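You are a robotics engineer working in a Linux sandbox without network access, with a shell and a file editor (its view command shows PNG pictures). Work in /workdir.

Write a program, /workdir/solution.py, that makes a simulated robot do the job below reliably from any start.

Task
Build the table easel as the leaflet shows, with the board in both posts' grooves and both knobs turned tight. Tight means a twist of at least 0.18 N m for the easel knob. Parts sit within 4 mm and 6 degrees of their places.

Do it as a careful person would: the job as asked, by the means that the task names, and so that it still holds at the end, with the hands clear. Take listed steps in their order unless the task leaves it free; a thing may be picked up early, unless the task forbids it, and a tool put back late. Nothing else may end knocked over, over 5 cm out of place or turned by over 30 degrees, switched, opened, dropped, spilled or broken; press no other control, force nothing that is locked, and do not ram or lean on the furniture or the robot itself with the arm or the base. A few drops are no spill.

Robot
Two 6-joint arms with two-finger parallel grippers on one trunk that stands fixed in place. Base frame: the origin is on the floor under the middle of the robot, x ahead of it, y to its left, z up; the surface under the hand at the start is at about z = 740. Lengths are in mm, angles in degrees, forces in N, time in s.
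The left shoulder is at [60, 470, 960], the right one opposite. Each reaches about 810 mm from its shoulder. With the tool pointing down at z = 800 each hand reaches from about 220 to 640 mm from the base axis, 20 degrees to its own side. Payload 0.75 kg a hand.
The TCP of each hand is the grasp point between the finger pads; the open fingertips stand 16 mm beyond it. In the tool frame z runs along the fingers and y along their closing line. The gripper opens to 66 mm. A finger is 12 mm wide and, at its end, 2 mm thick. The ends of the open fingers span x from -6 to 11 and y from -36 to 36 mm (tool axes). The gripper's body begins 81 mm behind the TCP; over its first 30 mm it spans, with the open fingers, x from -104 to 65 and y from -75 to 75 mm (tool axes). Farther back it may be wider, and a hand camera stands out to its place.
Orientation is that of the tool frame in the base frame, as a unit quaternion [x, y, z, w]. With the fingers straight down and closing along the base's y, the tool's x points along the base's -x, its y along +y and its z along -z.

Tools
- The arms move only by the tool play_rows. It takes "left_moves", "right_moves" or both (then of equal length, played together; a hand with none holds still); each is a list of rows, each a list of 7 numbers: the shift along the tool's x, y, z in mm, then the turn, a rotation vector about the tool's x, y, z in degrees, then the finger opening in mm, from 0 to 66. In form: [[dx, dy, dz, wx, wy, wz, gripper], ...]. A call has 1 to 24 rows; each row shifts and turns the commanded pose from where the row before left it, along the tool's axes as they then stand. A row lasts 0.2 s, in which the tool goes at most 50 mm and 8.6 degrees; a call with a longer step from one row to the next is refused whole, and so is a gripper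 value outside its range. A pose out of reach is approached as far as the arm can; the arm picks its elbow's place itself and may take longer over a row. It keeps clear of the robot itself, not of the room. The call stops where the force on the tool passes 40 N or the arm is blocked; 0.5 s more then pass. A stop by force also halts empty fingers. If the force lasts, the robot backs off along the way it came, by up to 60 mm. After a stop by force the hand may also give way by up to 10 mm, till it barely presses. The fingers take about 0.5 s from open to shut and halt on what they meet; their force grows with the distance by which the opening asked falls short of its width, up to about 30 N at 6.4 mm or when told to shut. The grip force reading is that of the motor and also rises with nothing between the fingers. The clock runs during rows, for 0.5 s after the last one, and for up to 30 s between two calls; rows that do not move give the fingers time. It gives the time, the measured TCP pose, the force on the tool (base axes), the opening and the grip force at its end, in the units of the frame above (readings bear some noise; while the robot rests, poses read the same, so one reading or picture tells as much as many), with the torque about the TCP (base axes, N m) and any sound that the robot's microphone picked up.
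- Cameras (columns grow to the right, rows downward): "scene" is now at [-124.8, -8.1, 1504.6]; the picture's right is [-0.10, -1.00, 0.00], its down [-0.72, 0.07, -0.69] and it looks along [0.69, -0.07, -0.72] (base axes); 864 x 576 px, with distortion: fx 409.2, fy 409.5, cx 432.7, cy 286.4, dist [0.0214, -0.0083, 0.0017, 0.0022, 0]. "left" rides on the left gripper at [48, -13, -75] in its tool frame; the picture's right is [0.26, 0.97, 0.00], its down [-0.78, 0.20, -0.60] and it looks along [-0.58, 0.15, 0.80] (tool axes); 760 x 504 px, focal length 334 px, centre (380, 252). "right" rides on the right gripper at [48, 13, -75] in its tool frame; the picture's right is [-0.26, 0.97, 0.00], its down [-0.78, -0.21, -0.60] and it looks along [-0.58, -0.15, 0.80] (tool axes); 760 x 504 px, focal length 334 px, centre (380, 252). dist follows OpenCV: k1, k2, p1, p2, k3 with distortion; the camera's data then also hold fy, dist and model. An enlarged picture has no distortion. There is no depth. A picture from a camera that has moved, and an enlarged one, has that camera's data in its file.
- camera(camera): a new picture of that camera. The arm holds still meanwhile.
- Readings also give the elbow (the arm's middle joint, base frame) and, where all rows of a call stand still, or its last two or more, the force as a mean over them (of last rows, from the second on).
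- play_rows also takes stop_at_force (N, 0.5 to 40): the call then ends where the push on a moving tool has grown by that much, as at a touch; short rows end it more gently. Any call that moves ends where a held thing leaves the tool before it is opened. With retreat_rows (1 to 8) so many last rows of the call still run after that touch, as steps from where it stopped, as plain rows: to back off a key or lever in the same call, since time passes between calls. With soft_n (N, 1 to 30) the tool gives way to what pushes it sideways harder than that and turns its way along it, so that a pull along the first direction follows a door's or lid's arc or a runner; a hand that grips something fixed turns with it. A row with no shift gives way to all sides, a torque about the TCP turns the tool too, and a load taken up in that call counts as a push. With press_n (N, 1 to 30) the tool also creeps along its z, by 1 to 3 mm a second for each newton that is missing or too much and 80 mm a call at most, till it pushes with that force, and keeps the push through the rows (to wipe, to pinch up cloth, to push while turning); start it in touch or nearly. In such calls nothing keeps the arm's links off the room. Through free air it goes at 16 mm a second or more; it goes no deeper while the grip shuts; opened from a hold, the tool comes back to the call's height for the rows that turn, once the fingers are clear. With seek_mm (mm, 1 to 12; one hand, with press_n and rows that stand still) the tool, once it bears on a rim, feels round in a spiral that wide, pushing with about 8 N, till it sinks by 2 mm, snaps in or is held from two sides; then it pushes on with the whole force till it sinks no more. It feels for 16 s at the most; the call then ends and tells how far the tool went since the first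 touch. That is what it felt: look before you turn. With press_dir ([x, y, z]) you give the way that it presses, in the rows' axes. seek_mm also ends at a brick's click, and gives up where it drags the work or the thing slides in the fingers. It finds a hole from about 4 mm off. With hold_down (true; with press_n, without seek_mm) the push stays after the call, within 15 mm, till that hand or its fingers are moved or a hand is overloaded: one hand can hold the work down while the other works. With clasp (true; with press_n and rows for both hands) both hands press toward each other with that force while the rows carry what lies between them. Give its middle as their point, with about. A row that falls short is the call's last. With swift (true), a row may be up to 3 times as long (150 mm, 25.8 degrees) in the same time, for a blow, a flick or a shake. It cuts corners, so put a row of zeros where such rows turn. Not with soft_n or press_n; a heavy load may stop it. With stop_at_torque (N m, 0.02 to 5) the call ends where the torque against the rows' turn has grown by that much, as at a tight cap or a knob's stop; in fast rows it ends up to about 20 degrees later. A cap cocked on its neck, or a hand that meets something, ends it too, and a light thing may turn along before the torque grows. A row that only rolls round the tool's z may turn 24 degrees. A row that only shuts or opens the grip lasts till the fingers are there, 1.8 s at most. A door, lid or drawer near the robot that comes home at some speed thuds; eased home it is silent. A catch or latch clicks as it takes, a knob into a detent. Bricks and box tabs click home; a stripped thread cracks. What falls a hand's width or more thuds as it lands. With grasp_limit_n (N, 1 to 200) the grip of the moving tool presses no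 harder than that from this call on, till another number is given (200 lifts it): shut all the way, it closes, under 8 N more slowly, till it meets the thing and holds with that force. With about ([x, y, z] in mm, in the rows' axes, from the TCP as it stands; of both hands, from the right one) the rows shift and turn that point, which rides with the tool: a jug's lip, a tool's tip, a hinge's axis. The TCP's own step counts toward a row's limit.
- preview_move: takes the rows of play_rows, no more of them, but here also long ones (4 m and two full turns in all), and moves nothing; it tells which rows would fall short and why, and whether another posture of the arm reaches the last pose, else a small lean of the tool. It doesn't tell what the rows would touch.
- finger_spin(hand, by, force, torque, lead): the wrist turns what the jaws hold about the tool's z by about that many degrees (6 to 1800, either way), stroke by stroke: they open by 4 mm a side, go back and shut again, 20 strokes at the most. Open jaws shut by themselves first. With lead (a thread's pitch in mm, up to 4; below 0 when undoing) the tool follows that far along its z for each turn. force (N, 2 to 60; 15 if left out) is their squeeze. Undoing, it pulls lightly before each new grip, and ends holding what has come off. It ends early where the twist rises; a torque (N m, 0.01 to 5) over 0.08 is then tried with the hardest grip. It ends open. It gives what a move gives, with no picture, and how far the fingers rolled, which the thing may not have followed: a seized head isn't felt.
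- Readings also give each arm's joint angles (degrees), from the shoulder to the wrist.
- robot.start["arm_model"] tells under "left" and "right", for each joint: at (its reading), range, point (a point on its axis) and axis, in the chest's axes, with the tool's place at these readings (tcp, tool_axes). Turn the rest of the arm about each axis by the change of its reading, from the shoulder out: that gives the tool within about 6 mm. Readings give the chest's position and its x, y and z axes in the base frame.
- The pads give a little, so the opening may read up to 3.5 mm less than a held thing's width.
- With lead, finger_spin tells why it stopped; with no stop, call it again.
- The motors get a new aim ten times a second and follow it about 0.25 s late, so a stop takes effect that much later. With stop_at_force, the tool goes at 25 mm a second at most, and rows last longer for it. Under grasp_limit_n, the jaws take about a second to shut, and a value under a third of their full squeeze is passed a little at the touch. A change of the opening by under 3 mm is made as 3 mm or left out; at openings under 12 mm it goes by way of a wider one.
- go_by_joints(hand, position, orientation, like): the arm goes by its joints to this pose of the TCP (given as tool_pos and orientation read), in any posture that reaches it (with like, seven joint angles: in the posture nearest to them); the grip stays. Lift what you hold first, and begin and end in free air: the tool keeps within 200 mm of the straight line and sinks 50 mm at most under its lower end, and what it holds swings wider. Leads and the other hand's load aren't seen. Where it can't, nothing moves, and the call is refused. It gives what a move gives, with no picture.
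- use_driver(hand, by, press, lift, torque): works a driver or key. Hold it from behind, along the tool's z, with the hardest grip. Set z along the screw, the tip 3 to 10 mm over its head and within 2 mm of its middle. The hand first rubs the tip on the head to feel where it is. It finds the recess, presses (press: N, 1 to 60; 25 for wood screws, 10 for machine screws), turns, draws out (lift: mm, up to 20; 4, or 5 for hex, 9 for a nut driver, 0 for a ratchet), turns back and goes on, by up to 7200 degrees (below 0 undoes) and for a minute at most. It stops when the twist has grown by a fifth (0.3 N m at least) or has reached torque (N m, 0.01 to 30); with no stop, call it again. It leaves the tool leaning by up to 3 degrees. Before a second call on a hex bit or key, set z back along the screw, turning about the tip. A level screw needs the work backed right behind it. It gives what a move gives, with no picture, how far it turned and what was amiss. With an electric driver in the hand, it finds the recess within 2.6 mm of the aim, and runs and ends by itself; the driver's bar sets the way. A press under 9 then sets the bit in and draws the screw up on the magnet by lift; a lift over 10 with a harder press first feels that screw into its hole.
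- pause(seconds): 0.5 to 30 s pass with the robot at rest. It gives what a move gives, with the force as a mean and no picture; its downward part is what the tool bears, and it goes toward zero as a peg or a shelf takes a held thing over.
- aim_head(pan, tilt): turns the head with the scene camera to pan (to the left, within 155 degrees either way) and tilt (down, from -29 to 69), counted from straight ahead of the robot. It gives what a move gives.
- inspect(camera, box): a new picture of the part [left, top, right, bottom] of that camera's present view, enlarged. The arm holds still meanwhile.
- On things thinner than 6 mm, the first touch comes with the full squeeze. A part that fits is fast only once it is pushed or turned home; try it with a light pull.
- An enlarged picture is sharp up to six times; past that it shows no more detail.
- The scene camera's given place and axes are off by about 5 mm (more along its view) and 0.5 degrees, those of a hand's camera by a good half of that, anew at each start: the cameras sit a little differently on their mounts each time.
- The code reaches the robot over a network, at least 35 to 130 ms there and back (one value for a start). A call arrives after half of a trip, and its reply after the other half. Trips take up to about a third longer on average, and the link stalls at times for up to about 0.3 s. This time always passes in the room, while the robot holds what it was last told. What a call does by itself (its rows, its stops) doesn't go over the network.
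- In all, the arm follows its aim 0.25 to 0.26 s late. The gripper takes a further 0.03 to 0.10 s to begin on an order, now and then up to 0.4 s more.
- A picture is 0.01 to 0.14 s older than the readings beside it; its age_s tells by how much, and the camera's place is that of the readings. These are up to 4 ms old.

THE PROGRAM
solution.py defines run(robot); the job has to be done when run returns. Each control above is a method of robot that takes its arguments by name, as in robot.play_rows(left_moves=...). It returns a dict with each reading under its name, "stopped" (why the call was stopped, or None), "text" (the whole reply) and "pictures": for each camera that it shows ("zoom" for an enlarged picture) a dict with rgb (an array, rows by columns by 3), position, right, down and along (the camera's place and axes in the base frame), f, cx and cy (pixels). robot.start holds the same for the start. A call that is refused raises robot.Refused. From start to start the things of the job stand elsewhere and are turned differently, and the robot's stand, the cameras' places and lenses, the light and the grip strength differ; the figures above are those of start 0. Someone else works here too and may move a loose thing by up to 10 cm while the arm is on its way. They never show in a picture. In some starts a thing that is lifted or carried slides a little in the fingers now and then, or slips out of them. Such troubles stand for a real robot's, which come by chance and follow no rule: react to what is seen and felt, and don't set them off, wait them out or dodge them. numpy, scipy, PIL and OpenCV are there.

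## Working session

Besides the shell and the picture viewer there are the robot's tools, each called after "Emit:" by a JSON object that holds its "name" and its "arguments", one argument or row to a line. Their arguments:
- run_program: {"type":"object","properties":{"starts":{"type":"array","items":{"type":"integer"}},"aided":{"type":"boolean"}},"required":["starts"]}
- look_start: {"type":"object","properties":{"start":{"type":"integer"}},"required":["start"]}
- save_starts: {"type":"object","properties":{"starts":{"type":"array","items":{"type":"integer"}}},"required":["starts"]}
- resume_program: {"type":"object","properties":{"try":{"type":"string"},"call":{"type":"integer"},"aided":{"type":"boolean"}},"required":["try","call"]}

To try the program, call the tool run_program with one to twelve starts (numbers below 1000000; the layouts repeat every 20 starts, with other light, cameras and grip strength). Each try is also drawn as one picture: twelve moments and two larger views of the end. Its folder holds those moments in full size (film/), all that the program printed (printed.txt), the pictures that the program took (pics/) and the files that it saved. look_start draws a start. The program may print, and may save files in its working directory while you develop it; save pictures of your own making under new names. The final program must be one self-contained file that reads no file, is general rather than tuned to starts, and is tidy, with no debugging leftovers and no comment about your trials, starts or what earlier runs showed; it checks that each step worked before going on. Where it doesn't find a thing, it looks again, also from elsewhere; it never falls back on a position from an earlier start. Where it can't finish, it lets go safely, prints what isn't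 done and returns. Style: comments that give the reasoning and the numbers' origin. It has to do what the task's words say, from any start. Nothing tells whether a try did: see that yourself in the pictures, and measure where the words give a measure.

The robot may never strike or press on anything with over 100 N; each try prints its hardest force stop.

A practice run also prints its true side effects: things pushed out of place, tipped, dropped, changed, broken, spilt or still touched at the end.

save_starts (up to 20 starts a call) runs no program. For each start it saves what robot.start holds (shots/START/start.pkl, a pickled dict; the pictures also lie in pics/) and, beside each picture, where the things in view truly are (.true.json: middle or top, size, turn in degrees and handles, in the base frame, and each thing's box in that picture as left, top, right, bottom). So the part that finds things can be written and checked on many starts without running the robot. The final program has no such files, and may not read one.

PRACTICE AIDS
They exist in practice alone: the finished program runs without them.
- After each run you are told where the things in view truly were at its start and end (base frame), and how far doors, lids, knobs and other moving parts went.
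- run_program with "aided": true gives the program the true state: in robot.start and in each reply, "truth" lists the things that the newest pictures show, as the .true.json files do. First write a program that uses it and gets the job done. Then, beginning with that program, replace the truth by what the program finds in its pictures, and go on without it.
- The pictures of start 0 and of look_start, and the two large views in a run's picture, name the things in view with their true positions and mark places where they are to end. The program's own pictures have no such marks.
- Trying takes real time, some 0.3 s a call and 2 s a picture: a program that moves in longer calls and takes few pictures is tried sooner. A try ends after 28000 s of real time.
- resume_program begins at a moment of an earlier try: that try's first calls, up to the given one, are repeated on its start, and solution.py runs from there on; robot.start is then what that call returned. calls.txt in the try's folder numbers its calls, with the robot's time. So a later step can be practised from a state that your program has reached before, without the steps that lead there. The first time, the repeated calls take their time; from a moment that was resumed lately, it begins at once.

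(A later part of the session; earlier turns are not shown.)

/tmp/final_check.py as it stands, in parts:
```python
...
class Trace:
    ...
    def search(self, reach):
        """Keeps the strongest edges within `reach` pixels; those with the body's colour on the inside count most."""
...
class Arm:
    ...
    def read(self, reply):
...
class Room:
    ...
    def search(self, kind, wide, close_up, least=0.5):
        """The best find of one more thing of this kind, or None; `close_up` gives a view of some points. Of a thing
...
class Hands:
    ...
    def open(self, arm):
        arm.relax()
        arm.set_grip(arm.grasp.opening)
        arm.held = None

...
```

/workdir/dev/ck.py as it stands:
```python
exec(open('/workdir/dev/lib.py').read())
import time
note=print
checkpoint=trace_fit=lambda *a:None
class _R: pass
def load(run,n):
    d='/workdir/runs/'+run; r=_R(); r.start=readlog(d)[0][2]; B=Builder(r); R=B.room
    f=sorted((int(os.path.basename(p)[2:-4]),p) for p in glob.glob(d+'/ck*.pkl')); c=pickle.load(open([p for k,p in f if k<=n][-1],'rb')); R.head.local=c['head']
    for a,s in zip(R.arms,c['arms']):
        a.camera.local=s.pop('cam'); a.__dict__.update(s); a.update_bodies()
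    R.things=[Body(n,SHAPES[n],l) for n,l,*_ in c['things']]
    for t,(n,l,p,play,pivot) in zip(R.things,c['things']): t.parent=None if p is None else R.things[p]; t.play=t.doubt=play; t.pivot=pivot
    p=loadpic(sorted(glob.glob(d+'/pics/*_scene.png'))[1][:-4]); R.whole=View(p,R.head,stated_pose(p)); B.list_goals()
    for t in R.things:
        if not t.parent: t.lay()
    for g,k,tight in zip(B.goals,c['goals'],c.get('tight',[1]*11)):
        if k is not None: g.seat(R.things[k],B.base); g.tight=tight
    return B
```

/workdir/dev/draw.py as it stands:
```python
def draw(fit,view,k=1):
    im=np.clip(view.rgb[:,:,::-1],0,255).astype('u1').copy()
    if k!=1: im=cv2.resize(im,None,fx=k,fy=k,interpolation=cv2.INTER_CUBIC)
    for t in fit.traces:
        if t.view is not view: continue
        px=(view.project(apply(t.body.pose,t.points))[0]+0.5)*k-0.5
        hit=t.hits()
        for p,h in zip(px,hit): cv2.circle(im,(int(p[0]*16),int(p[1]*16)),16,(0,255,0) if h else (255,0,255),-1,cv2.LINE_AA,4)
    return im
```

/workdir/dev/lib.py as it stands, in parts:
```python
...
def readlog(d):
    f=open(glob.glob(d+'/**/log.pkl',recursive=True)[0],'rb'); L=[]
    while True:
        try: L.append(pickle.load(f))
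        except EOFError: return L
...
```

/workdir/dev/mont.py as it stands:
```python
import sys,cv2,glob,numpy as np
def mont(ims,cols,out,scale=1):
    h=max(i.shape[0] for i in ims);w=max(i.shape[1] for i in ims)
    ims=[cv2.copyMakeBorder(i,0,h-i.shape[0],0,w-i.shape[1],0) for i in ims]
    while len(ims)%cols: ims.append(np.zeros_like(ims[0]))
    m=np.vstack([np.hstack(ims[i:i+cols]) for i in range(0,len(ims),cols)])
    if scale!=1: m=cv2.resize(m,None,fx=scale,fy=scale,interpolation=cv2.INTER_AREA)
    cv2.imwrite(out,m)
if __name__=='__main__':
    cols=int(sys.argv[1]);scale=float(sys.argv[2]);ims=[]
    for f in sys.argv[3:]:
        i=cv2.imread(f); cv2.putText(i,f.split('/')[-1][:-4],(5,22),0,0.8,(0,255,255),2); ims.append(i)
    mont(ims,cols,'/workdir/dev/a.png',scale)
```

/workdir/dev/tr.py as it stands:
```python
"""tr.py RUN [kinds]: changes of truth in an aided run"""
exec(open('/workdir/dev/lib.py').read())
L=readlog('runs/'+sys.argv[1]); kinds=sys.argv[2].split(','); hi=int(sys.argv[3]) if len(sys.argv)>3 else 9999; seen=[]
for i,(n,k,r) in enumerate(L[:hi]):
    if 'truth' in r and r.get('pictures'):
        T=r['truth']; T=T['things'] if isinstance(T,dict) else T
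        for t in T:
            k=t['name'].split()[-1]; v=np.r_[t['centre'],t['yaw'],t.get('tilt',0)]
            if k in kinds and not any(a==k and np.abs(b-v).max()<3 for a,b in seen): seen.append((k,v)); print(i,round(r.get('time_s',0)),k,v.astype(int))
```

View /workdir/dev/a.png

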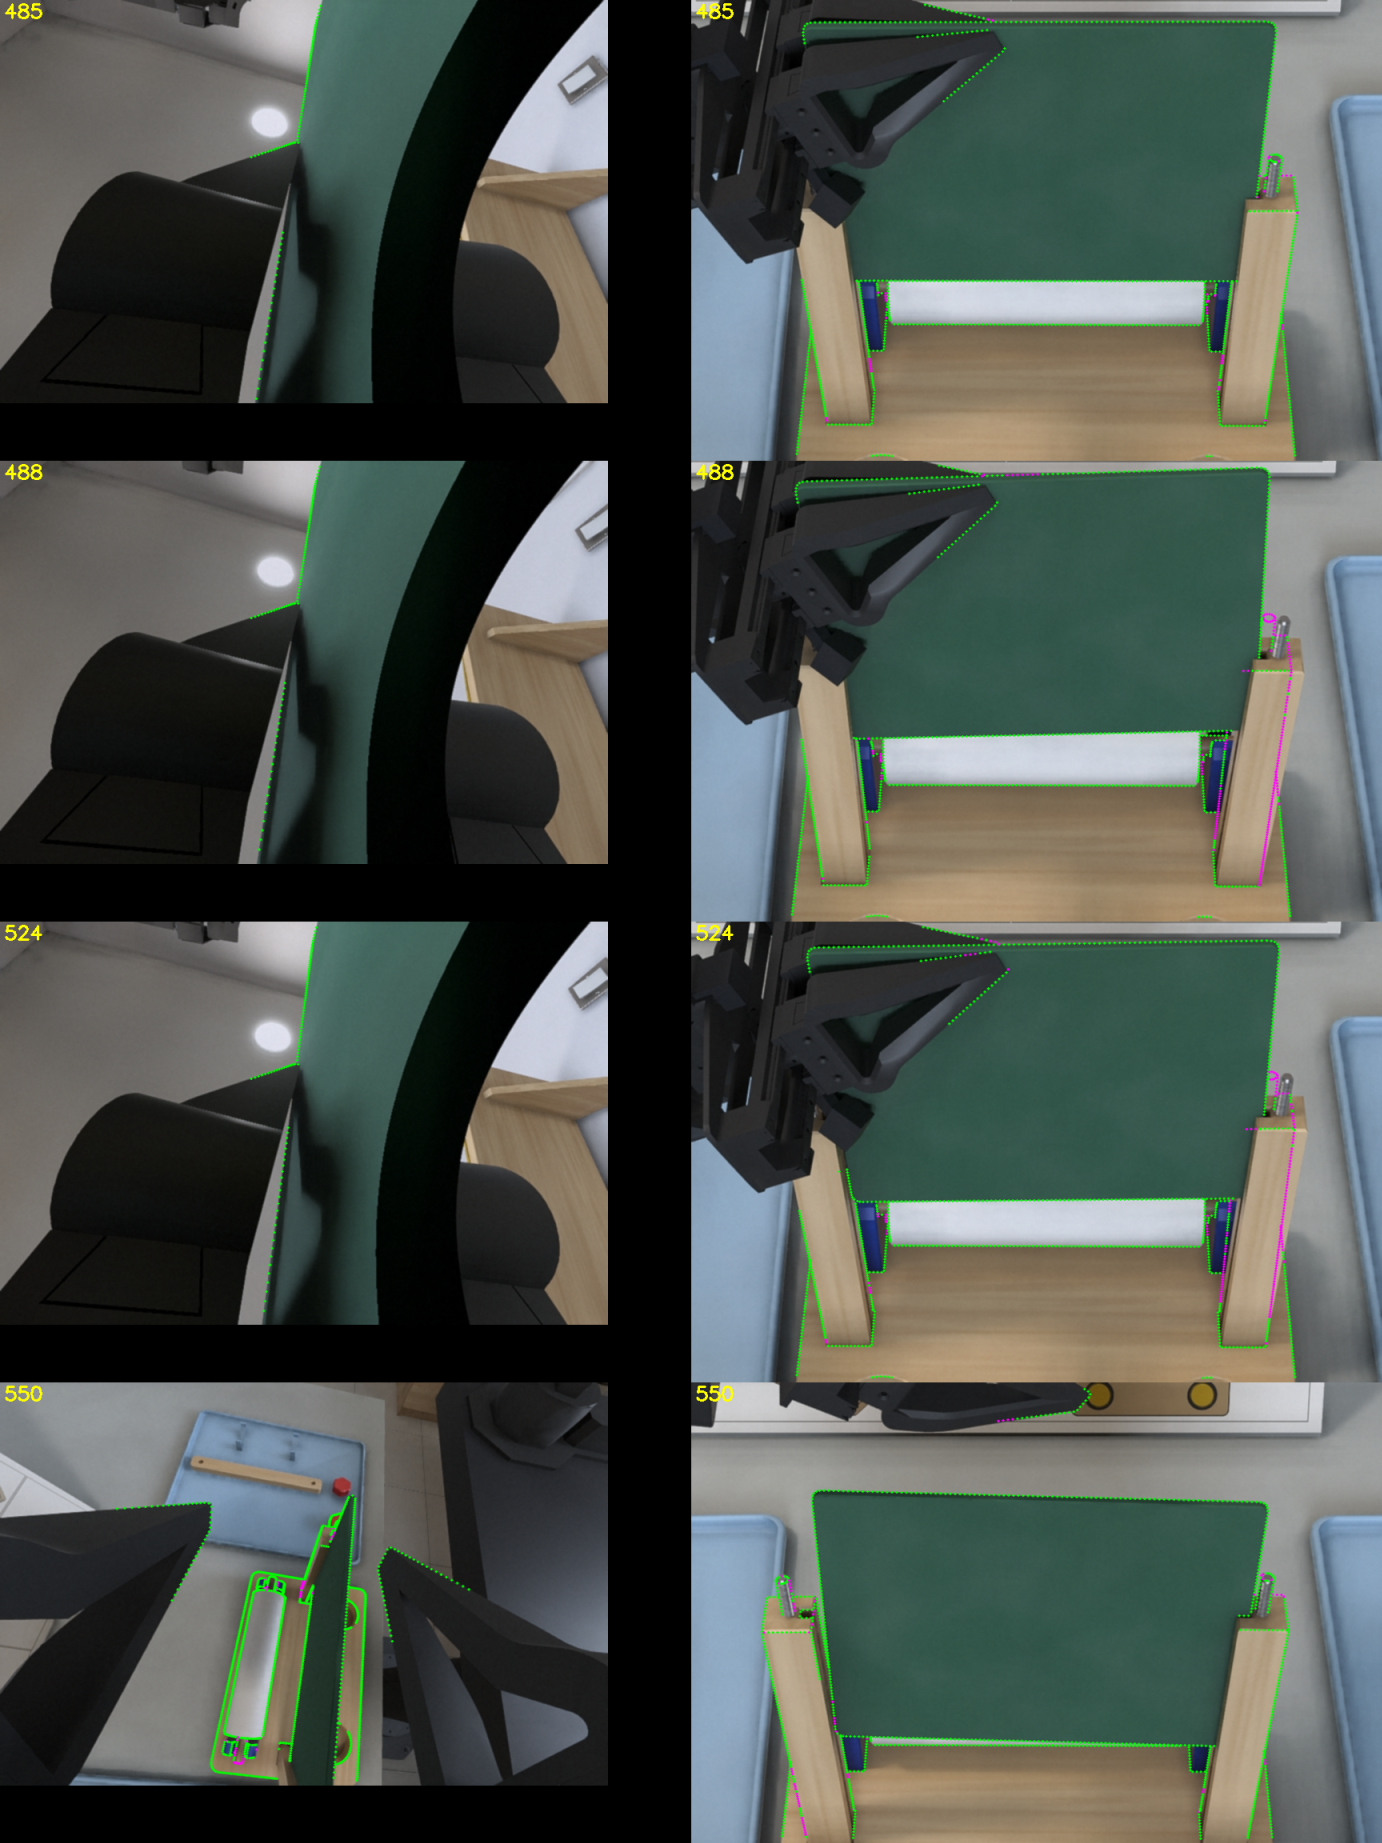

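```bash
cd /workdir; python3 - <<'E'
import glob,re,collections
runs=sorted(glob.glob('runs/02[0-9]_start*/notes.txt'))
print(len(runs))
picks=collections.Counter()
for f in runs:
    L=[l for l in open(f) if not re.search('REFUSED|nudge|rolled|cand',l)]
    cur=None; out=[]; n=0
    for i,l in enumerate(L):
        m=re.match(r'\[(\d+)\] PLAN (.*?) ->',l)
        if m: cur=m.group(2); n=0
        if 'lifted' in l and cur: picks[cur.split()[-1]]+=1
        if 'TROUBLE' in l and ('left the' in l): print('SLIP',f[5:18],cur,l.strip()[:70])
        if cur=='board' and ' seen ' in l:
            v=[float(x) for x in re.findall(r'-?\d+\.?\d*(?:e-?\d+)?',l.split('seen')[1])]
            n+=1
            if n>1 and abs(v[6])>2.5 and min(v[2],v[5])>120: out.append(round(v[6]))
    att=[l for l in L if 'pushed' in l and re.search(r'1[456]\d\.',l)]
    if out or len(att)>2: print('board',f[5:18],len(att),out)
print(picks)
E
cat dev/t64.py; cat dev/t52.py
```

```text
62
board 020_start42/n 38 [7, 17, 5, 6, 3, -4]
SLIP 020_start44/n left post [237] TROUBLE advance the right arm was stopped: stopped in row 7 (rig
SLIP 020_start44/n left post [256] TROUBLE advance the right arm was stopped: stopped in row 9 (rig
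SLIP 020_start44/n left knob [634] TROUBLE advance the left arm was stopped: stopped in row 9 (left
board 020_start46/n 4 []
SLIP 020_start51/n paper roll [342] TROUBLE survey the right arm was stopped: stopped (right hand): 
SLIP 020_start57/n left post [233] TROUBLE advance the right arm was stopped: stopped in row 10 (ri
SLIP 022_start78/n paper roll [168] TROUBLE advance the right arm was stopped: stopped (right hand):
board 024_start116/ 2 [3, 3]
SLIP 027_start206/ left post [240] TROUBLE _advance the right arm was stopped: stopped in row 8 (ri
SLIP 027_start206/ board [420] TROUBLE _advance the left arm was stopped: stopped (left hand): 
board 027_start229/ 5 []
board 027_start237/ 72 [-3, -3, -4, -3, 5, 3, 3]
SLIP 028_start308/ board [384] TROUBLE advance the left arm was stopped: stopped (left hand): t
board 028_start316/ 5 [8, 11, 11, 9, 17, 18, 20, 3]
Counter({'post': 181, 'fork': 131, 'knob': 101, 'cup': 97, 'roll': 64, 'board': 58, 'rail': 52})
"""dry run of the whole plan on saved layouts (N) and on shuffled ones (rN)"""
s=open('/workdir/dev/t13.py').read(); exec(s[:s.index('def dry')])
note=lambda *a:None
def layout(tag):
    if tag[0]!='r':
        i=int(tag); B=mock(i)
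        for j in range(i+200,i+260,20):
            if B.room.missing() and os.path.exists(f'/workdir/shots/{j}'): B=mock(j)
        if 'tray' in B.room.missing():
            t=B.room.all('tray')[0]; T=[x for x in B.room.all('rail')][0]
            B.room.things.append(Body('tray',SHAPES['tray'],shift(t.pose[0,3],t.pose[1,3]-620*np.sign(t.pose[1,3]),t.pose[2,3])))
        return B
    rng=np.random.default_rng(int(tag[1:]))
    while True:
        B=mock(int(rng.integers(20)))
        if not B.room.missing(): break
    R=B.room; trays=sorted(R.all('tray'),key=lambda t:t.pose[1,3]); x=rng.uniform(395,510); mid=rng.choice([rng.uniform(-110,110),rng.choice([-1,1])*rng.uniform(70,115)]); half=rng.uniform(300,330)
    groups=[[t for t in R.things if t is tr or t.name not in('tray','base') and covers(tr,middle(t))] for tr in trays]
    for tr,g,s in zip(trays,groups,(-1,1)):
        m=shift(x+rng.uniform(-10,15),mid+s*half,tr.pose[2,3])@turn(Z,rng.uniform(-7,8))@inverse(tr.pose)
        for t in g: t.pose=m@t.pose
    R.base.pose=shift(x+rng.uniform(-55,15),mid+rng.uniform(-20,20),BASE_TOP)@turn(Z,rng.choice([-90,0,180,90])+rng.uniform(-12,12))
    for a in R.arms: a.errors[:15]=rng.normal(0,1,15)*np.r_[.5,.3,.3,2.4,1.5,3,8,5,2,.2,.3,.2,.3,.3,.3]; a.q=B.hands.home(a); a.update_bodies()
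    return B
def put(a,q,opening=None):
    a.q=q; a.update_bodies()
    if opening is not None: a.opening=opening
    for f,s in zip(a.fingers,(-1,1)): f.local=shift(0,s*a.opening/2)
def dry(tag):
    B=layout(tag); room=B.room; P=B.planner; H=B.hands; out=[]; t0=time.process_time(); rng=np.random.default_rng(len(tag)+int(tag.lstrip('r')))
    if room.missing(): return print(tag,'missing',room.missing())
    for t in room.parts(): t.lay()
    out.append('base %s %d'%(B.base.pose[:2,3].round(),heading(B.base.pose[:3,0])))
    for leg in range(6):
        if not (path:=B.base_path()): break
        try: path=H.plan_drag(B.base,path)[0]
        except Trouble as e: out.append('FAILDRAG'); break
        B.base.pose=shift(*rng.normal(0,3,2))@path[-1]@turn(Z,rng.normal(0,1))
    out.append('-%d-> %s'%(leg,B.base.pose[:2,3].round()))
    for g in B.goals:
        fails=0; legs=[]
        while not g.part:
            t=time.process_time(); P.whim=2*fails
            try:
                if fails>3 or len(legs)>6: raise Trouble('')
                p=B.plan(g)
            except Trouble as e:
                legs.append('FAIL'); part=[x for x in room.all(g.kind) if all(x is not o.part for o in B.goals[:B.goals.index(g)])][0]; part.pose=g.poses()[0]; g.seat(part,B.base); break
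            a=p.arm; was=(p.part.parent,p.part.local); n=0
            try:
                put(a,a.q,p.grasp.opening); P.way(a,p.start); n=1
                tools=p.grasp.approach(p.part.pose); tools.append(shift(0,0,B.rise(p.part)+p.grasp.extra_rise)@tools[-1]); put(a,a.trace(tools,p.start)[-1],p.grasp.width)
                p.part.attach(a.tool); p.part.local=inverse(p.grasp.local); a.held=p.part
                P.way(a,p.arrival); n=2; a.held=None; p.part.parent=None; p.part.local=p.end; was=(None,p.end)
                put(a,a.trace(P.setting(a,p.goal,p.grasp,p.end@p.grasp.local),p.arrival)[-1],p.grasp.opening)
                P.way(a,H.home(a))
            except Trouble as e: legs.append('NOWAY%d'%n); fails+=1
            a.held=None; p.part.parent,p.part.local=was; put(a,H.home(a))
            if n==2:
                p.goal.seat(p.part,B.base); dt=time.process_time()-t
                legs.append(a.hand[0]+'%d'%p.cost+('' if p.goal is g else '>'+p.goal.title[:4])+('(%ds)'%dt if dt>40 else ''))
        if g.kind=='knob':
            try:
                a,q=P.spinning(g.part); put(a,a.q,54); P.way(a,q); legs.append('s%s%d'%(a.hand[0],q[2])); put(a,q); P.way(a,H.home(a))
            except Trouble as e: legs.append('FAILSPIN')
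            for a in room.arms: put(a,H.home(a))
        out.append(g.kind[:2]+':'+','.join(legs))
    rail=B.rail.part; across=[x for x in grasps('rail',rail.pose) if x.axis[1]]
    out.append('shove' if P.transfer(rail,P.takings(rail,rail.pose,0,across),Berth('rail',rail.pose)) else 'NOSHOVE')
    print(tag,*out,'%ds'%(time.process_time()-t0),flush=True)
if __name__=='__main__':
  for tag in sys.argv[1:]: dry(tag)
"""dry drags from the first checkpoint of runs, with jitter of the base"""
exec(open('/workdir/dev/ck.py').read())
note=lambda *a:None
for run in sys.argv[1:]:
  run,_,k=run.partition(':')
  for trial in range(int(k or 1)):
    B=load(run,44 if run.endswith('218') else 0) if run.endswith('218') else None
    if B is None:
        d='/workdir/runs/'+run; n=min(int(os.path.basename(p)[2:-4]) for p in glob.glob(d+'/ck*.pkl')); B=load(run,n)
        T=[t for t in readlog(d)[0][2]['truth'] if t['name']=='easel base'][0] if False else None
    R=B.room; P=B.planner; arms=R.arms; homes=[B.hands.home(a) for a in arms]
    rng=np.random.default_rng(trial)
    if trial: B.base.pose=shift(*rng.normal(0,(12,12)))@B.base.pose@turn(Z,rng.normal(0,4))
    def put(a,q):
        a.q=q; a.update_bodies()
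        for f,s in zip(a.fingers,(-1,1)): f.local=shift(0,s*a.opening/2)
    out=[]; t=time.time()
    for leg in range(6):
        for a,q in zip(arms,homes): a.opening=66; put(a,q)
        path=B.base_path()
        if not path: out.append('done'); break
        try: p,walls,runs,ways=B.hands.plan_drag(B.base,path)
        except Trouble as e: out.append(str(e)); break
        B.base.pose=p[-1]
        for a,w,r in zip(arms,walls,runs): a.opening=w.opening; put(a,a.trace(r,dict(ways)[a][-1])[-1])
        try: back=''.join(a.hand[0] for a,_ in P.ways(dict(zip(arms,homes))))
        except Trouble as e: back='NO WAY BACK'
        out.append('%d/%d %s %s %ds'%(len(p),len(path),''.join(a.hand[0] for a,_ in ways),back,time.time()-t))
    print(run,trial,out,flush=True)
```

```bash
cd /workdir; grep -vE "REFUSED|nudge|rolled|cand" runs/028_start313/notes.txt | grep -nE "TROUBLE|PLAN|STOPPED|base \[" | cut -c1-170; sed -n 1,263p src/50_arm.py
```

```text
3:[10]    twins base [(1341, 1410), (434, 1056)] False
48:[80] base [337.47 -24.  ] -89.92933738521293 wanted [335.92 -24.33] -89.99999999990999
51:[83] PLAN right fork -> right fork 8.4 left [-0.   -3.28 46.  ] [-22.  50.  75. -27.  93. 153.] [ -51.   50.   66.  -53.   34. -109.]
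91:[143] TROUBLE advance the fork lies otherwise than was thought 
95:[148] PLAN right fork -> right fork 0.4 right [ 0.  0. 46.] [ 46.  38.  70.  -2.  80. 132.] [ 47.  38.  75.  -2.  75. 136.]
117:[184] PLAN left fork -> left fork 6.1 left [-0.   -2.46 46.01] [-37.  38.  85. -15.  67. -37.] [-29.  40. 111.  65. -63. -27.]
185:[286] STOPPED play_rows stopped in row 10 (left hand): the force on the tool passed its limit at 40 N (the readings are from after the stop); the commanded pose is no
186:[286] TROUBLE advance the left arm was stopped: stopped in row 10 (left hand): the force on the tool passed its limit at 40 N (the readings are from after the stop); 
192:[298] PLAN put down -> tray []
207:[319] PLAN left fork -> left fork 7.6 left [-0.   -1.76 46.03] [-37.  38.  85. -15.  67. -36.] [-29.  40. 110.  67. -63. -29.]
233:[361] PLAN paper roll -> paper roll 2.2 right [0. 0. 0.] [  0.  23. 108.   6.  50.  -0.] [ 51.  47.  57.   5.  77. 138.]
260:[406] PLAN left post -> left post 6.2 right [  0.   0. 100.] [16. 36. 87.  9. 67. 14.] [ 48.  40.  98. -48. -50.  28.]
313:[488] PLAN right post -> socket 7.7 right [  0.   0. 148.] [  22.   40.   79.    5.   61. -158.] [ 24.  27. 128. 118.  80.  18.]
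324:[502] TROUBLE advance the post isn't where it was expected 
342:[532] PLAN right post -> right post 2.0 right [  0.   0. 136.] [ 48.  17.  82.   5.  81. 135.] [ 48.  20.  87.   5.  73. -44.]
366:[572] PLAN board -> board 16.4 left [ 5.45  0.   67.31] [-51.  35. 111.  69.  65. -37.] [ -54.   29.   42.  -20.   85. -146.]
409:[639] PLAN rail -> rail 5.1 right [-0.    0.01  1.35] [ 11.  28. 104.   5.  50.  11.] [ 55.  36.  52.   6.  93. 142.]
432:[678] PLAN left knob -> left knob 3.2 right [ 0.  0. 13.] [ 22.  36. 100.   2.  84.  -8.] [ 48.  44.  46.  43.  78. 102.]
487:[821] PLAN right knob -> right knob 0.2 right [ 0.  0. 13.] [ 33.  12. 128.   5.  40.   2.] [48. 18. 80.  5. 83. 75.]
560:[1005] PLAN right cup -> right cup 11.4 left [ 0.  0. 38.] [-25.  21. 112.   2.  65.  14.] [-74.  62.  35.  16.  78. 102.]
583:[1046] PLAN left cup -> left cup 4.4 left [ 0.  0. 38.] [-34.  27. 101.  -1.  71.   8.] [-68.  28.  99.  21.  48.  95.]

# ---------------------------------------------------------------------------
# An arm: where it truly is, and how to bring it somewhere in spite of sag and friction.
# ---------------------------------------------------------------------------

class Trouble(Exception):
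    """A step went wrong; the hands can be freed and the step tried anew."""


class Arm:
    """`q` holds the joint readings, `tool` is the body at the tool's true pose.

    The two differ by `errors`: six joint offsets, the shift and turn of the shoulder, a shift of the TCP,
    and a leftover that holds only near the present posture. Each look improves them (a Kalman filter)."""
    # The readings are said to be some mm and 2 to 6 degrees off; nearly all of that sits in the wrist.
    SPREAD = np.r_[0.8, 0.8, 0.8, 3, 3, 3, 9, 6, 4, 0.4, 0.4, 0.5, 1, 1, 1, 0.7, 0.7, 0.7, 0.18, 0.18, 0.18]
    # Link masses (kg) at their centres, for arms of this build: (joint before the link, mass, centre).
    MASSES = ((1, 0.8, (30, 0, 200)), (2, 0.32, (110, 0, 0)), (3, 0.4, (270, 0, 0)), (4, 0.12, (30, 0, 0)),
              (5, 0.65, (110, 0, 15)))
    SOFTNESS = np.array([0.7, 0.14, 0.15, 0.7, 0.45, 0])     # degrees that a joint gives for each N m
    FRICTION = np.array([0.26, 0.72, 0.48, 0.16, 0.1, 0.3])  # degrees by which a moving joint trails its aim
    SCATTER = np.array([0.04, 0.05, 0.05, 0.2, 0.15, 0.25])  # degrees by which it misses even so
    LEARNING = np.array([0.4, 0.4, 0.35, 0.12, 0.12, 0.12])  # the wrist's misses are mostly chance

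    def __init__(self, robot, hand):
        self.robot, self.hand, self.side = robot, hand, SIDE[hand]
        self.mirror = np.array([-self.side, 1, 1, -self.side, 1, -self.side])
        self.errors, self.covariance = np.zeros(len(self.SPREAD)), np.diag(self.SPREAD ** 2)
        self.trails = np.array([-self.FRICTION, self.FRICTION])      # going down and going up
        self.tool = Body("tool", palm_shape(self.side))
        self.camera = Body("camera", parent=self.tool)
        self.fingers = [Body("finger", finger_shape(s), parent=self.tool) for s in (-1, 1)]
        self.limbs = [Body("upper arm", UPPER_ARM_SHAPE), Body("forearm", FOREARM_SHAPE)]
        self.bodies = [self.tool, *self.fingers, *self.limbs]
        self.q = self.aim = None
        self.held = self.grasp = self.origin = self.lifted = None     # a part, how and from where it was taken
        self.read(robot.start)
        self.grip = self.opening

    # -- where it is

    def read(self, reply):
        self.opening = reply[self.hand + "_grip_width"]
        for finger, s in zip(self.fingers, (-1, 1)):
            finger.local = shift(0, s * self.opening / 2, 0)
        # Joints and pose are both rounded; together they give the joints more finely.
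        joints = np.array(reply[self.hand + "_joint angles"])[[0, 1, 3, 4, 5, 6]] * self.mirror
        reading = pose(Rotation.from_quat(reply[self.hand + "_orientation"]).as_matrix(), reply[self.hand + "_tool_pos"])
        system = np.r_[jacobian(self.side, joints), 0.7 * np.eye(6)]
        miss = np.r_[difference(reading, forward(self.side, joints)), np.zeros(6)]
        q = joints + np.linalg.lstsq(system, miss, rcond=None)[0]
        if self.q is not None:
            kept = np.ones(len(self.SPREAD))
            kept[-6:] = np.exp(-np.abs(q - self.q).max() / 40)       # the leftover fades over some 40 degrees
            self.errors = self.errors * kept
            self.covariance = self.covariance * np.outer(kept, kept) + np.diag((1 - kept ** 2) * self.SPREAD ** 2)
        self.q = q
        self.update_bodies()

    def update_bodies(self):
        self.tool.local = self.model(self.q)
        for limb, where in zip(self.limbs, self.limb_poses(self.q)):
            limb.local = where

    def model(self, q, errors=None):
        e = self.errors if errors is None else errors
        tool = twist(e[6:12], shoulder(self.side)) @ forward(self.side, q + e[:6]) @ shift(*e[12:15])
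        return twist(e[15:], tool[:3, 3]) @ tool

    def limb_poses(self, q):
        frames = links(self.side, q + self.errors[:6])
        return frames[1], frames[3]

    def postures(self, tool, margin=0.0):
        """The joint readings at which the tool truly has this pose."""
        e = self.errors
        plain = inverse(twist(e[6:12], shoulder(self.side))) @ twist(-e[15:], tool[:3, 3]) @ tool @ shift(*-e[12:15])
        found = [q - e[:6] for q in postures(self.side, plain)]
        return [q for q in found if np.all((q > JOINT_LOW + margin) & (q < JOINT_HIGH - margin))]

    def posture(self, tool, near, margin=0.0):
        """The same, in the posture that `near` has, or None."""
        q = min(self.postures(tool, margin), key=lambda q: np.abs(q - near).sum(), default=None)
        return q if q is not None and np.abs(q - near).max() < 70 else None

    def before_look(self):
        self.covariance[-6:, -6:] += 0.06 * np.diag(self.SPREAD[-6:] ** 2)
        self.gradient = np.array([difference(self.model(self.q, self.errors + step), self.tool.local) / 0.01
                                  for step in 0.01 * np.eye(len(self.errors))]).T
        self.tool.doubt = self.gradient @ self.covariance @ self.gradient.T

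    def learn(self, fit):
        gain = self.covariance @ self.gradient.T @ np.linalg.inv(self.tool.doubt)
        self.errors = self.errors + gain @ fit.moved(self.tool)
        self.covariance = self.covariance - gain @ (self.tool.doubt - fit.doubt(self.tool)) @ gain.T
        self.errors[15:] += difference(self.tool.local, self.model(self.q))      # what the linear step missed
        self.update_bodies()

    # -- how it moves

    def sag(self, q):
        frames = links(self.side, q)
        torque = np.zeros(6)
        for j, (f, axis) in enumerate(zip(frames, JOINT_AXES)):
            for k, mass, centre in self.MASSES:
                if k >= j:
                    torque[j] += np.cross(apply(frames[k], centre) - f[:3, 3], -9.81e-3 * mass * Z) @ f[:3, :3] @ axis
        return self.SOFTNESS * torque

    def aim_for(self, q, going=0.0):
        """The aim that brings the joints to q as they go this way, or that keeps them there."""
        share = np.clip(going / 0.06, -0.5, 0.5) + 0.5
        return q - self.sag(q) + share * self.trails[1] + (1 - share) * self.trails[0]

    def speeds(self, q, point):
        """The shift of a point of the tool for a degree of each joint."""
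        speeds = jacobian(self.side, q + self.errors[:6])
        return speeds[:3] + np.cross(np.radians(speeds[3:].T), self.model(q)[:3, :3] @ point).T

    def lead(self, q, force, point=PINCH):
        """How far the aims must lie beyond q for a point of the tool to push with this force."""
        return self.SOFTNESS * np.degrees(force @ self.speeds(q, point)) / 1000

    def aims_along(self, path):
        """Each joint's aim leads it by its friction."""
        going = np.diff(path, axis=0)
        return [self.aim_for(q, way) for q, way in zip(path, [going[0], *going])]

    def jump(self, q, halvings=3):
        """Goes by the joints. The robot refuses wide swings, so those are made in halves."""
        aim = self.aim_for(q, q - self.q)
        tool = forward(self.side, aim)
        try:
            reply = self.robot.go_by_joints(hand=self.hand, position=tool[:3, 3].tolist(),
                                            orientation=Rotation.from_matrix(tool[:3, :3]).as_quat().tolist(),
                                            like=np.insert(q * self.mirror, 2, 0).tolist())
        except self.robot.Refused as refusal:
            if not halvings:
                raise Trouble(f"the {self.hand} arm can't go there: {refusal}")
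            self.jump((self.q + q) / 2, halvings - 1)
            return self.jump(q, halvings - 1)
        self.aim = aim
        self.take(reply)

    def take(self, reply):
        self.read(reply)
        if reply["stopped"]:
            self.aim = None
            raise Trouble(f"the {self.hand} arm was stopped: {reply['stopped']}")

    def rows(self, aims):
        """Rows are steps from the commanded pose, which is unknown after a stop till a jump sets it anew."""
        if self.aim is None:
            self.jump(self.q)
        tools = [forward(self.side, aim) for aim in (self.aim, *aims)]
        self.aim = aims[-1]
        steps = [inverse(a) @ b for a, b in zip(tools, tools[1:])]
        return [[*step[:3, 3].tolist(), *rotvec(step).tolist(), float(self.grip)] for step in steps]

    def play(self, aims):
        rows = self.rows(aims)
        for start in range(0, len(rows), 24):
            try:
                self.take(self.robot.play_rows(**{self.hand + "_moves": rows[start:start + 24]}))
            except self.robot.Refused as refusal:
                self.aim = None
                raise Trouble(f"the {self.hand} arm can't move so: {refusal}")

    def trace(self, tools, near, margin=1.0):
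        """The postures, one following from the other, for a run of poses; None if one is out of reach."""
        path = [near]
        for tool in tools:
            path.append(self.posture(tool, path[-1], margin))
            if path[-1] is None:
                return None
        return path[1:]

    def move(self, *tools, point=(0, 0, 0), pace=6.0, free=True):
        """Takes the tool's `point` in straight lines through its places in `tools`, by `pace` mm a row.
        At the end the aims fall back, so that the joints rest unstrained and don't creep."""
        steps = [self.tool.pose]
        for tool in tools:
            distance, angle = gap(tool, steps[-1], point)
            count = int(max(distance / pace, 3 * angle / pace)) + 1
            steps += [blend(steps[-1], tool, k / count, point) for k in range(1, count + 1)]
        path = self.trace(steps, self.q)
        if path is None:
            raise Trouble(f"the {self.hand} arm doesn't reach along its way")
        aims = self.aims_along(path)
        self.play(aims[len(path) == 2:] + [aims[-1]] * 2 + [self.aim_for(path[-1])] * 2)
        if free:
            self.learn_friction(path[-1], path[-1] - path[-2])

    def learn_friction(self, wanted, going):
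        """Only a move in free air tells how large the friction is."""
        miss = np.clip(wanted - self.q, -0.5, 0.5) * self.LEARNING * (np.abs(going) > 0.03)
        self.trails += miss * np.where([going < 0, going > 0], 1.0, 0.3)
        half = np.clip((self.trails[1] - self.trails[0]) / 2, 0.5 * self.FRICTION, 1.8 * self.FRICTION)
        self.trails = self.trails.mean(0) + np.array([-half, half])

    def nudge(self, tool, points, free=True):
        """A move of a few mm that brings the tool's `points` to their places in `tool`. Each joint that moves
        adds its own scatter, so only those are used that do more good than harm; the others keep their aims."""
        here, speeds = self.tool.pose, jacobian(self.side, self.q + self.errors[:6])
        weights = np.array([1, 1, 0.5]) / np.sqrt(len(points))      # height matters less; a degree counts as 0.7 mm
        system = np.vstack([(speeds[:3].T + np.cross(np.radians(speeds[3:].T), here[:3, :3] @ p)).T * weights[:, None]
                            for p in points] + [0.7 * speeds[3:]])
        miss = np.r_[((apply(tool, points) - apply(here, points)) * weights).ravel(), 0.7 * difference(tool, here)[3:]]
        choices = []
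        for used in np.array(list(itertools.product((0, 1), repeat=6)))[1:]:
            step = np.linalg.lstsq(system * used, miss, rcond=None)[0] * used
            choices.append((np.sum((system @ step - miss) ** 2) + np.sum((system * used * self.SCATTER) ** 2), step))
        step = min(choices, key=lambda choice: choice[0])[1]
        path = np.linspace(self.q, self.q + step, int(np.linalg.norm(miss) / 1.5) + 2)
        aims = self.aims_along(path)[len(path) == 2:]
        aims += [aims[-1]] * 2 + [self.aim_for(path[-1])] * 2
        self.play([aim if self.aim is None else np.where(step == 0, self.aim, aim) for aim in aims])
        note("      nudge", step, "miss", self.q - path[-1])
        if free:
            self.learn_friction(path[-1], step)

    def settle(self, tool, points, tolerance, tries):
        for _ in range(tries):
            miss = (apply(tool, points) - apply(self.tool.pose, points)) * (1, 1, 0.5)
            if np.linalg.norm(miss, axis=1).max() < tolerance and gap(tool, self.tool.pose)[1] < 1.2:
                return
            self.nudge(tool, points)

    def press(self, point, forces, shake):
        """Pushes straight down at a point of the tool, row by row with these forces. Aiming lower instead would
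        push sideways too, as the joints differ in softness. Waist and wrist shake the point by `shake` mm."""
        speeds = self.speeds(self.q, point)
        going = np.zeros(6)
        going[1:3] = np.linalg.lstsq(speeds[:, 1:3], -Z, rcond=None)[0]
        swing = (self.FRICTION + np.minimum(shake / np.linalg.norm(speeds, axis=0), shake)) * (1, 0, 0, 1, 1, 1) * (shake > 0)
        periods = np.array([7, 1, 1, 9, 11, 5])
        aims = [self.aim_for(self.q, going) + self.lead(self.q, -force * Z, point) + swing * np.sin(2 * np.pi * k / periods)
                for k, force in enumerate(forces)]
        self.play(aims + [self.aim_for(self.q, going) + self.lead(self.q, -forces[-1] * Z, point)] * 2)

    def roll(self, angle, push=0.0):
        """Turns the last joint alone while the hand pushes down with `push` N. Gives the twist in N m that
        the joint's motor then holds, its own friction included."""
        if self.aim is None:
            self.jump(self.q)
        start = self.aim_for(self.q) + self.lead(self.q, -push * Z)
        start[5] = self.aim[5]
        count = int(abs(angle) / 18) + 1
        rows = self.rows([start]) + [[0, 0, 0, 0, 0, angle / count, float(self.grip)]] * count
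        self.aim = start + (0, 0, 0, 0, 0, angle)
        reply = self.robot.play_rows(**{self.hand + "_moves": rows})
        self.take(reply)
        return -np.dot(reply[self.hand + "_moment"], forward(self.side, self.q)[:3, 2])

    def relax(self):
        """Takes the strain out of the joints where they stand."""
        rest = self.aim_for(self.q)
        self.play(np.linspace(rest if self.aim is None else self.aim, rest, 5)[1:])

    def set_grip(self, opening, force=200):
        self.grip = opening
        still = [0, 0, 0, 0, 0, 0, float(opening)]
        self.take(self.robot.play_rows(**{self.hand + "_moves": [still] * 3}, grasp_limit_n=force))
```

```bash
cd /workdir; grep -vE "REFUSED|nudge|rolled|cand" runs/027_start206/notes.txt | grep -A14 "PLAN board" | cut -c1-170 | head -40; python3 dev/tr.py 027_start206 board | head; python3 - <<'E'
exec(open('/workdir/dev/lib.py').read())
for run,a,b in (('028_start308',376,386),('027_start206',410,422)):
    L=readlog('runs/'+run)
    for i in range(a,b):
        n,k,r=L[i]
        if 'left_tool_pos' in r:
            R=Rotation.from_quat(r['left_orientation']).as_matrix()
            print(i,n,r['time_s'],r['left_tool_pos'],'z',R[:,2].round(2),'y',R[:,1].round(2),r['left_grip_width'],r['left_gripper_force'],str(r.get('stopped'))[:40])
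E
grep -h "lifted" runs/02[4-8]*/notes.txt | awk '$3>2 && $3<4.5' | cut -c1-100 | head -50
```

```text
[406] PLAN board -> board 16.2 left [ 5.45  0.   67.31] [-41.  27. 129. -84. -54. 136.] [ -52.   17.   61.  -14.   79. -145.]
[411]       fit   | [-0.5   0.65 -0.14  0.15 -0.2   0.12] | 1.00 0.94
[411]    twins board [(706, 726)] False
[414]       fit   | [-0.52  0.43 -0.33  0.04 -0.1   0.11] | 1.00 0.96
[415] at grasp [-0.74 -0.54  0.69  0.03  0.25  0.07]
[416] closed 7.4 4
[419]       fit   | [ 1.12 -0.3   0.96 -0.13 -0.25  0.03] | 1.00 1.00
[419] lifted 3.0 [-2.85 -0.78  2.13 -0.5  -0.5  -0.21]
[420] STOPPED go_by_joints stopped (left hand): the held thing left the tool; the commanded pose is now the measured one
[420] TROUBLE _advance the left arm was stopped: stopped (left hand): the held thing left the tool; the commanded pose is now the measured one 
[428]       fit  board 0.01 roll 0.57 cup 0.09 cup 0.59 | | 0.68
[431]    refind board False [10.91 -5.15  1.2   0.07 -0.38 -0.03]  0.04
[431]    lost board [532.49 353.31 759.2 ] False
[432]    refind roll True [ 0.6  -0.68  0.28  2.2  -0.01  0.07]  0.99
[433]    refind cup False [ -3.9  -15.43  -0.57  -0.07  -0.19  -0.46]  0.15
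--
[442] PLAN board -> board 9.4 left [ 3.71  0.   66.59] [-57.  17. 156. -66. -65. 118.] [ -54.   24.   48.   -8.   92. -148.]
[448]       fit   | [-0.7   0.52  0.01 -0.06  0.07  0.11] | 0.93 0.99
[448]    twins board [(823, 839)] False
[451]       fit  finger 0.45 finger 0.61 | [-0.85  0.54 -0.64  0.   -0.08  0.09] | 0.95 0.98
[452] at grasp [-1.32  2.28 -2.54  0.49  0.41  0.27]
[453] closed 5.5 4
[456]       fit   | [-0.26 -0.42  0.6   0.11 -0.19 -0.04] | 0.86 1.00
[456] lifted 3.0 [-0.11  0.14 -0.53  0.06  3.63  0.03]
[465]       fit astray board 0.08 post 0.64 post 0.59 | [-0.67  0.12 -0.13  0.01  0.11 -0.1 ] | 0.96 0.89
[465]    refind board True [ 2.88  0.57 16.01 -0.61 18.82 -0.32]  1.0
[465]       fit  post 0.59 | [-0.57 -0.04  0.1   0.05  0.13 -0.06] | 0.96 0.89
[465]    seen [ -6.14 -54.94 147.4   -4.04 -45.5  206.33] [-18.18   1.44   0.42]
[465] TROUBLE _advance the left hand can't bring the board there as it holds it 
[472]       fit  roll 0.57 fork 0.49 board 0.32 | | 0.84
[473]    refind roll True [-0.07 -0.09  0.26  0.4  -0.15 -0.12]  0.99
--
[516] PLAN board -> board 7.4 left [ 3.71  0.   66.59] [-54.  22. 129.  72.  68. -38.] [ -54.   24.   48.   -8.   92. -148.]
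[521]       fit   | [-0.64  0.67  0.96  0.07 -0.3  -0.05] | 0.99 0.97
[521]    twins board [(515, 526)] False
[524]       fit   | [-0.16  0.08  0.12  0.06 -0.09  0.01] | 1.00 0.98
[525] at grasp [ 0.43  0.11 -0.1   0.1   0.27 -0.09]
[526] closed 5.5 4
[529]       fit   | [ 0.19  0.1   0.06  0.01 -0.02 -0.01] | 1.00 0.96
[529] lifted 3.0 [ 0.13 -0.15  0.25  0.08  1.53 -0.15]
0 0 board [526 354 758 -93   0]
418 0 board [542 352 824 -93  37]
428 0 board [ 429  347  774 -102   14]
455 0 board [ 436  341  834 -104   32]
462 0 board [ 236  150 1186   87   89]
464 0 board [ 337   11 1022   92   88]
472 0 board [248 515 968   1  93]
484 0 board [448 389 778 -68  15]
528 0 board [458 389 837 -71  36]
532 0 board [ 234  178 1145   89   90]
376 play_rows 614.7 [448.0, 367.0, 783.7] z [ 0.72  0.46 -0.52] y [ 0.6  -0.02  0.8 ] 65.9 0.0 None
377 play_rows 616.3 [447.3, 367.6, 783.6] z [ 0.71  0.46 -0.53] y [ 0.6  -0.01  0.8 ] 5.4 26.6 None
378 play_rows 621.0 [448.5, 368.5, 877.2] z [ 0.72  0.47 -0.51] y [ 0.59 -0.02  0.81] 3.0 26.9 None
381 go_by_joints 630.7 [378.3, 388.9, 948.1] z [ 0.81  0.23 -0.55] y [0.53 0.13 0.84] 3.0 27.2 None
382 go_by_joints 632.1 [408.8, 285.8, 991.7] z [ 0.86 -0.16 -0.49] y [0.47 0.62 0.62] 3.2 27.2 None
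383 go_by_joints 633.4 [405.4, 195.7, 1046.8] z [ 0.76 -0.49 -0.41] y [0.58 0.81 0.1 ] 3.0 27.4 None
384 go_by_joints 634.9 [380.2, 130.6, 1097.3] z [ 0.59 -0.72 -0.36] y [ 0.6   0.69 -0.41] 0.0 20.2 stopped (left hand): the held thing left
385 go_by_joints 635.7 [380.3, 131.2, 1096.2] z [ 0.59 -0.72 -0.36] y [ 0.59  0.7  -0.41] 0.0 20.5 None
412 play_rows 647.2 [447.5, 345.0, 786.5] z [ 0.76  0.39 -0.51] y [ 0.57 -0.05  0.82] 65.5 0.0 None
415 play_rows 650.5 [474.0, 344.2, 788.7] z [ 0.76  0.39 -0.52] y [ 0.58 -0.05  0.81] 65.9 0.0 None
416 play_rows 652.5 [474.7, 344.6, 789.9] z [ 0.76  0.39 -0.51] y [ 0.58 -0.05  0.82] 7.4 33.1 None
417 play_rows 657.2 [474.7, 345.8, 881.5] z [ 0.76  0.4  -0.51] y [ 0.58 -0.05  0.81] 3.0 33.1 None
420 go_by_joints 664.0 [436.2, 355.4, 936.5] z [ 0.81  0.27 -0.53] y [0.54 0.03 0.84] 0.0 25.5 stopped (left hand): the held thing left
421 go_by_joints 664.8 [436.2, 355.3, 936.5] z [ 0.81  0.27 -0.53] y [0.54 0.02 0.84] 0.0 26.3 None
[319] lifted 3.2 [-0.46 -0.09  0.56 -0.47 -0.3  -0.05]
[412] lifted 3.2 [ 0.37 -0.08  0.14 -0.24  0.73  0.06]
[408] lifted 3.1 [-0.38 -0.09 -0.21  0.04 -1.02  0.04]
[330] lifted 3.2 [-0.3  -0.02 -0.06 -0.39  0.52 -0.17]
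[386] lifted 3.2 [-0.24 -0.13  0.08 -0.08  0.16  0.11]
[403] lifted 3.1 [ 0.16  0.06  0.11 -0.29  0.69 -0.12]
[390] lifted 3.1 [ 2.05  0.14  0.32 -0.21 -0.61  0.09]
[364] lifted 3.0 [-1.84 -0.64  1.59 -0.4  -1.24 -0.16]
[351] lifted 3.5 [ 0.36 -0.07  0.47 -0.53  0.81 -0.16]
[401] lifted 3.2 [ 0.15 -0.02  0.24 -0.3  -0.04 -0.12]
[391] lifted 3.1 [ 0.14 -0.2  -0.   -0.22  0.09 -0.1 ]
[333] lifted 3.1 [-1.4   0.11 -0.06 -0.18 -1.95 -0.  ]
[412] lifted 3.1 [-0.35 -0.07  0.27  0.12 -0.91  0.19]
[419] lifted 3.0 [-2.85 -0.78  2.13 -0.5  -0.5  -0.21]
[456] lifted 3.0 [-0.11  0.14 -0.53  0.06  3.63  0.03]
[529] lifted 3.0 [ 0.13 -0.15  0.25  0.08  1.53 -0.15]
[351] lifted 3.0 [ 0.07 -0.26  0.34 -0.39  0.05 -0.05]
[407] lifted 3.2 [-1.43 -0.08  0.15 -0.14 -1.14  0.02]
[332] lifted 3.1 [-0.07 -0.08 -0.08  0.04 -1.2   0.06]
[356] lifted 3.2 [ 1.45  0.03 -0.46 -0.32 -0.12  0.05]
[331] lifted 3.1 [ 0.81 -0.11  0.03 -0.21  0.85 -0.18]
[397] lifted 3.0 [-0.52 -0.43  0.63 -0.42 -1.1  -0.06]
[369] lifted 3.3 [ 1.08 -0.25 -0.41  0.19 -0.1   0.17]
[316] lifted 3.1 [ 0.58 -0.75  4.46 -0.43 -0.48 -0.11]
[724] lifted 3.1 [-0.42 -0.32  0.62 -0.4   0.7  -0.11]
[1222] lifted 3.1 [ 1.05 -0.13  0.4  -0.32 -0.45 -0.08]
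[333] lifted 3.0 [ 2.18 -0.39  0.43 -0.51  0.66 -0.06]
[386] lifted 3.1 [-0.45 -0.21  0.15 -0.28 -1.3  -0.06]
[337] lifted 3.1 [ 0.38 -0.1   0.26 -0.41  0.72 -0.32]
[389] lifted 3.2 [ 1.29  0.01 -0.18 -0.17  0.58  0.19]
[341] lifted 3.1 [-1.93 -0.78  2.4  -0.66  0.11 -0.29]
[380] lifted 3.0 [-2.14 -1.72  2.5   0.87 -0.69  0.1 ]
[393] lifted 3.1 [-1.03 -0.39  0.77  0.1  -0.32 -0.08]
[586] lifted 3.2 [-0.85  0.11 -0.06  0.03 -0.56  0.03]
[400] lifted 3.1 [-1.26 -0.09  0.4  -0.25 -1.08 -0.08]
[395] lifted 3.2 [ 1.21 -0.47  0.81 -0.28  1.23 -0.08]
[362] lifted 3.0 [-1.25 -0.28 -0.26 -0.11 -0.8  -0.1 ]
```

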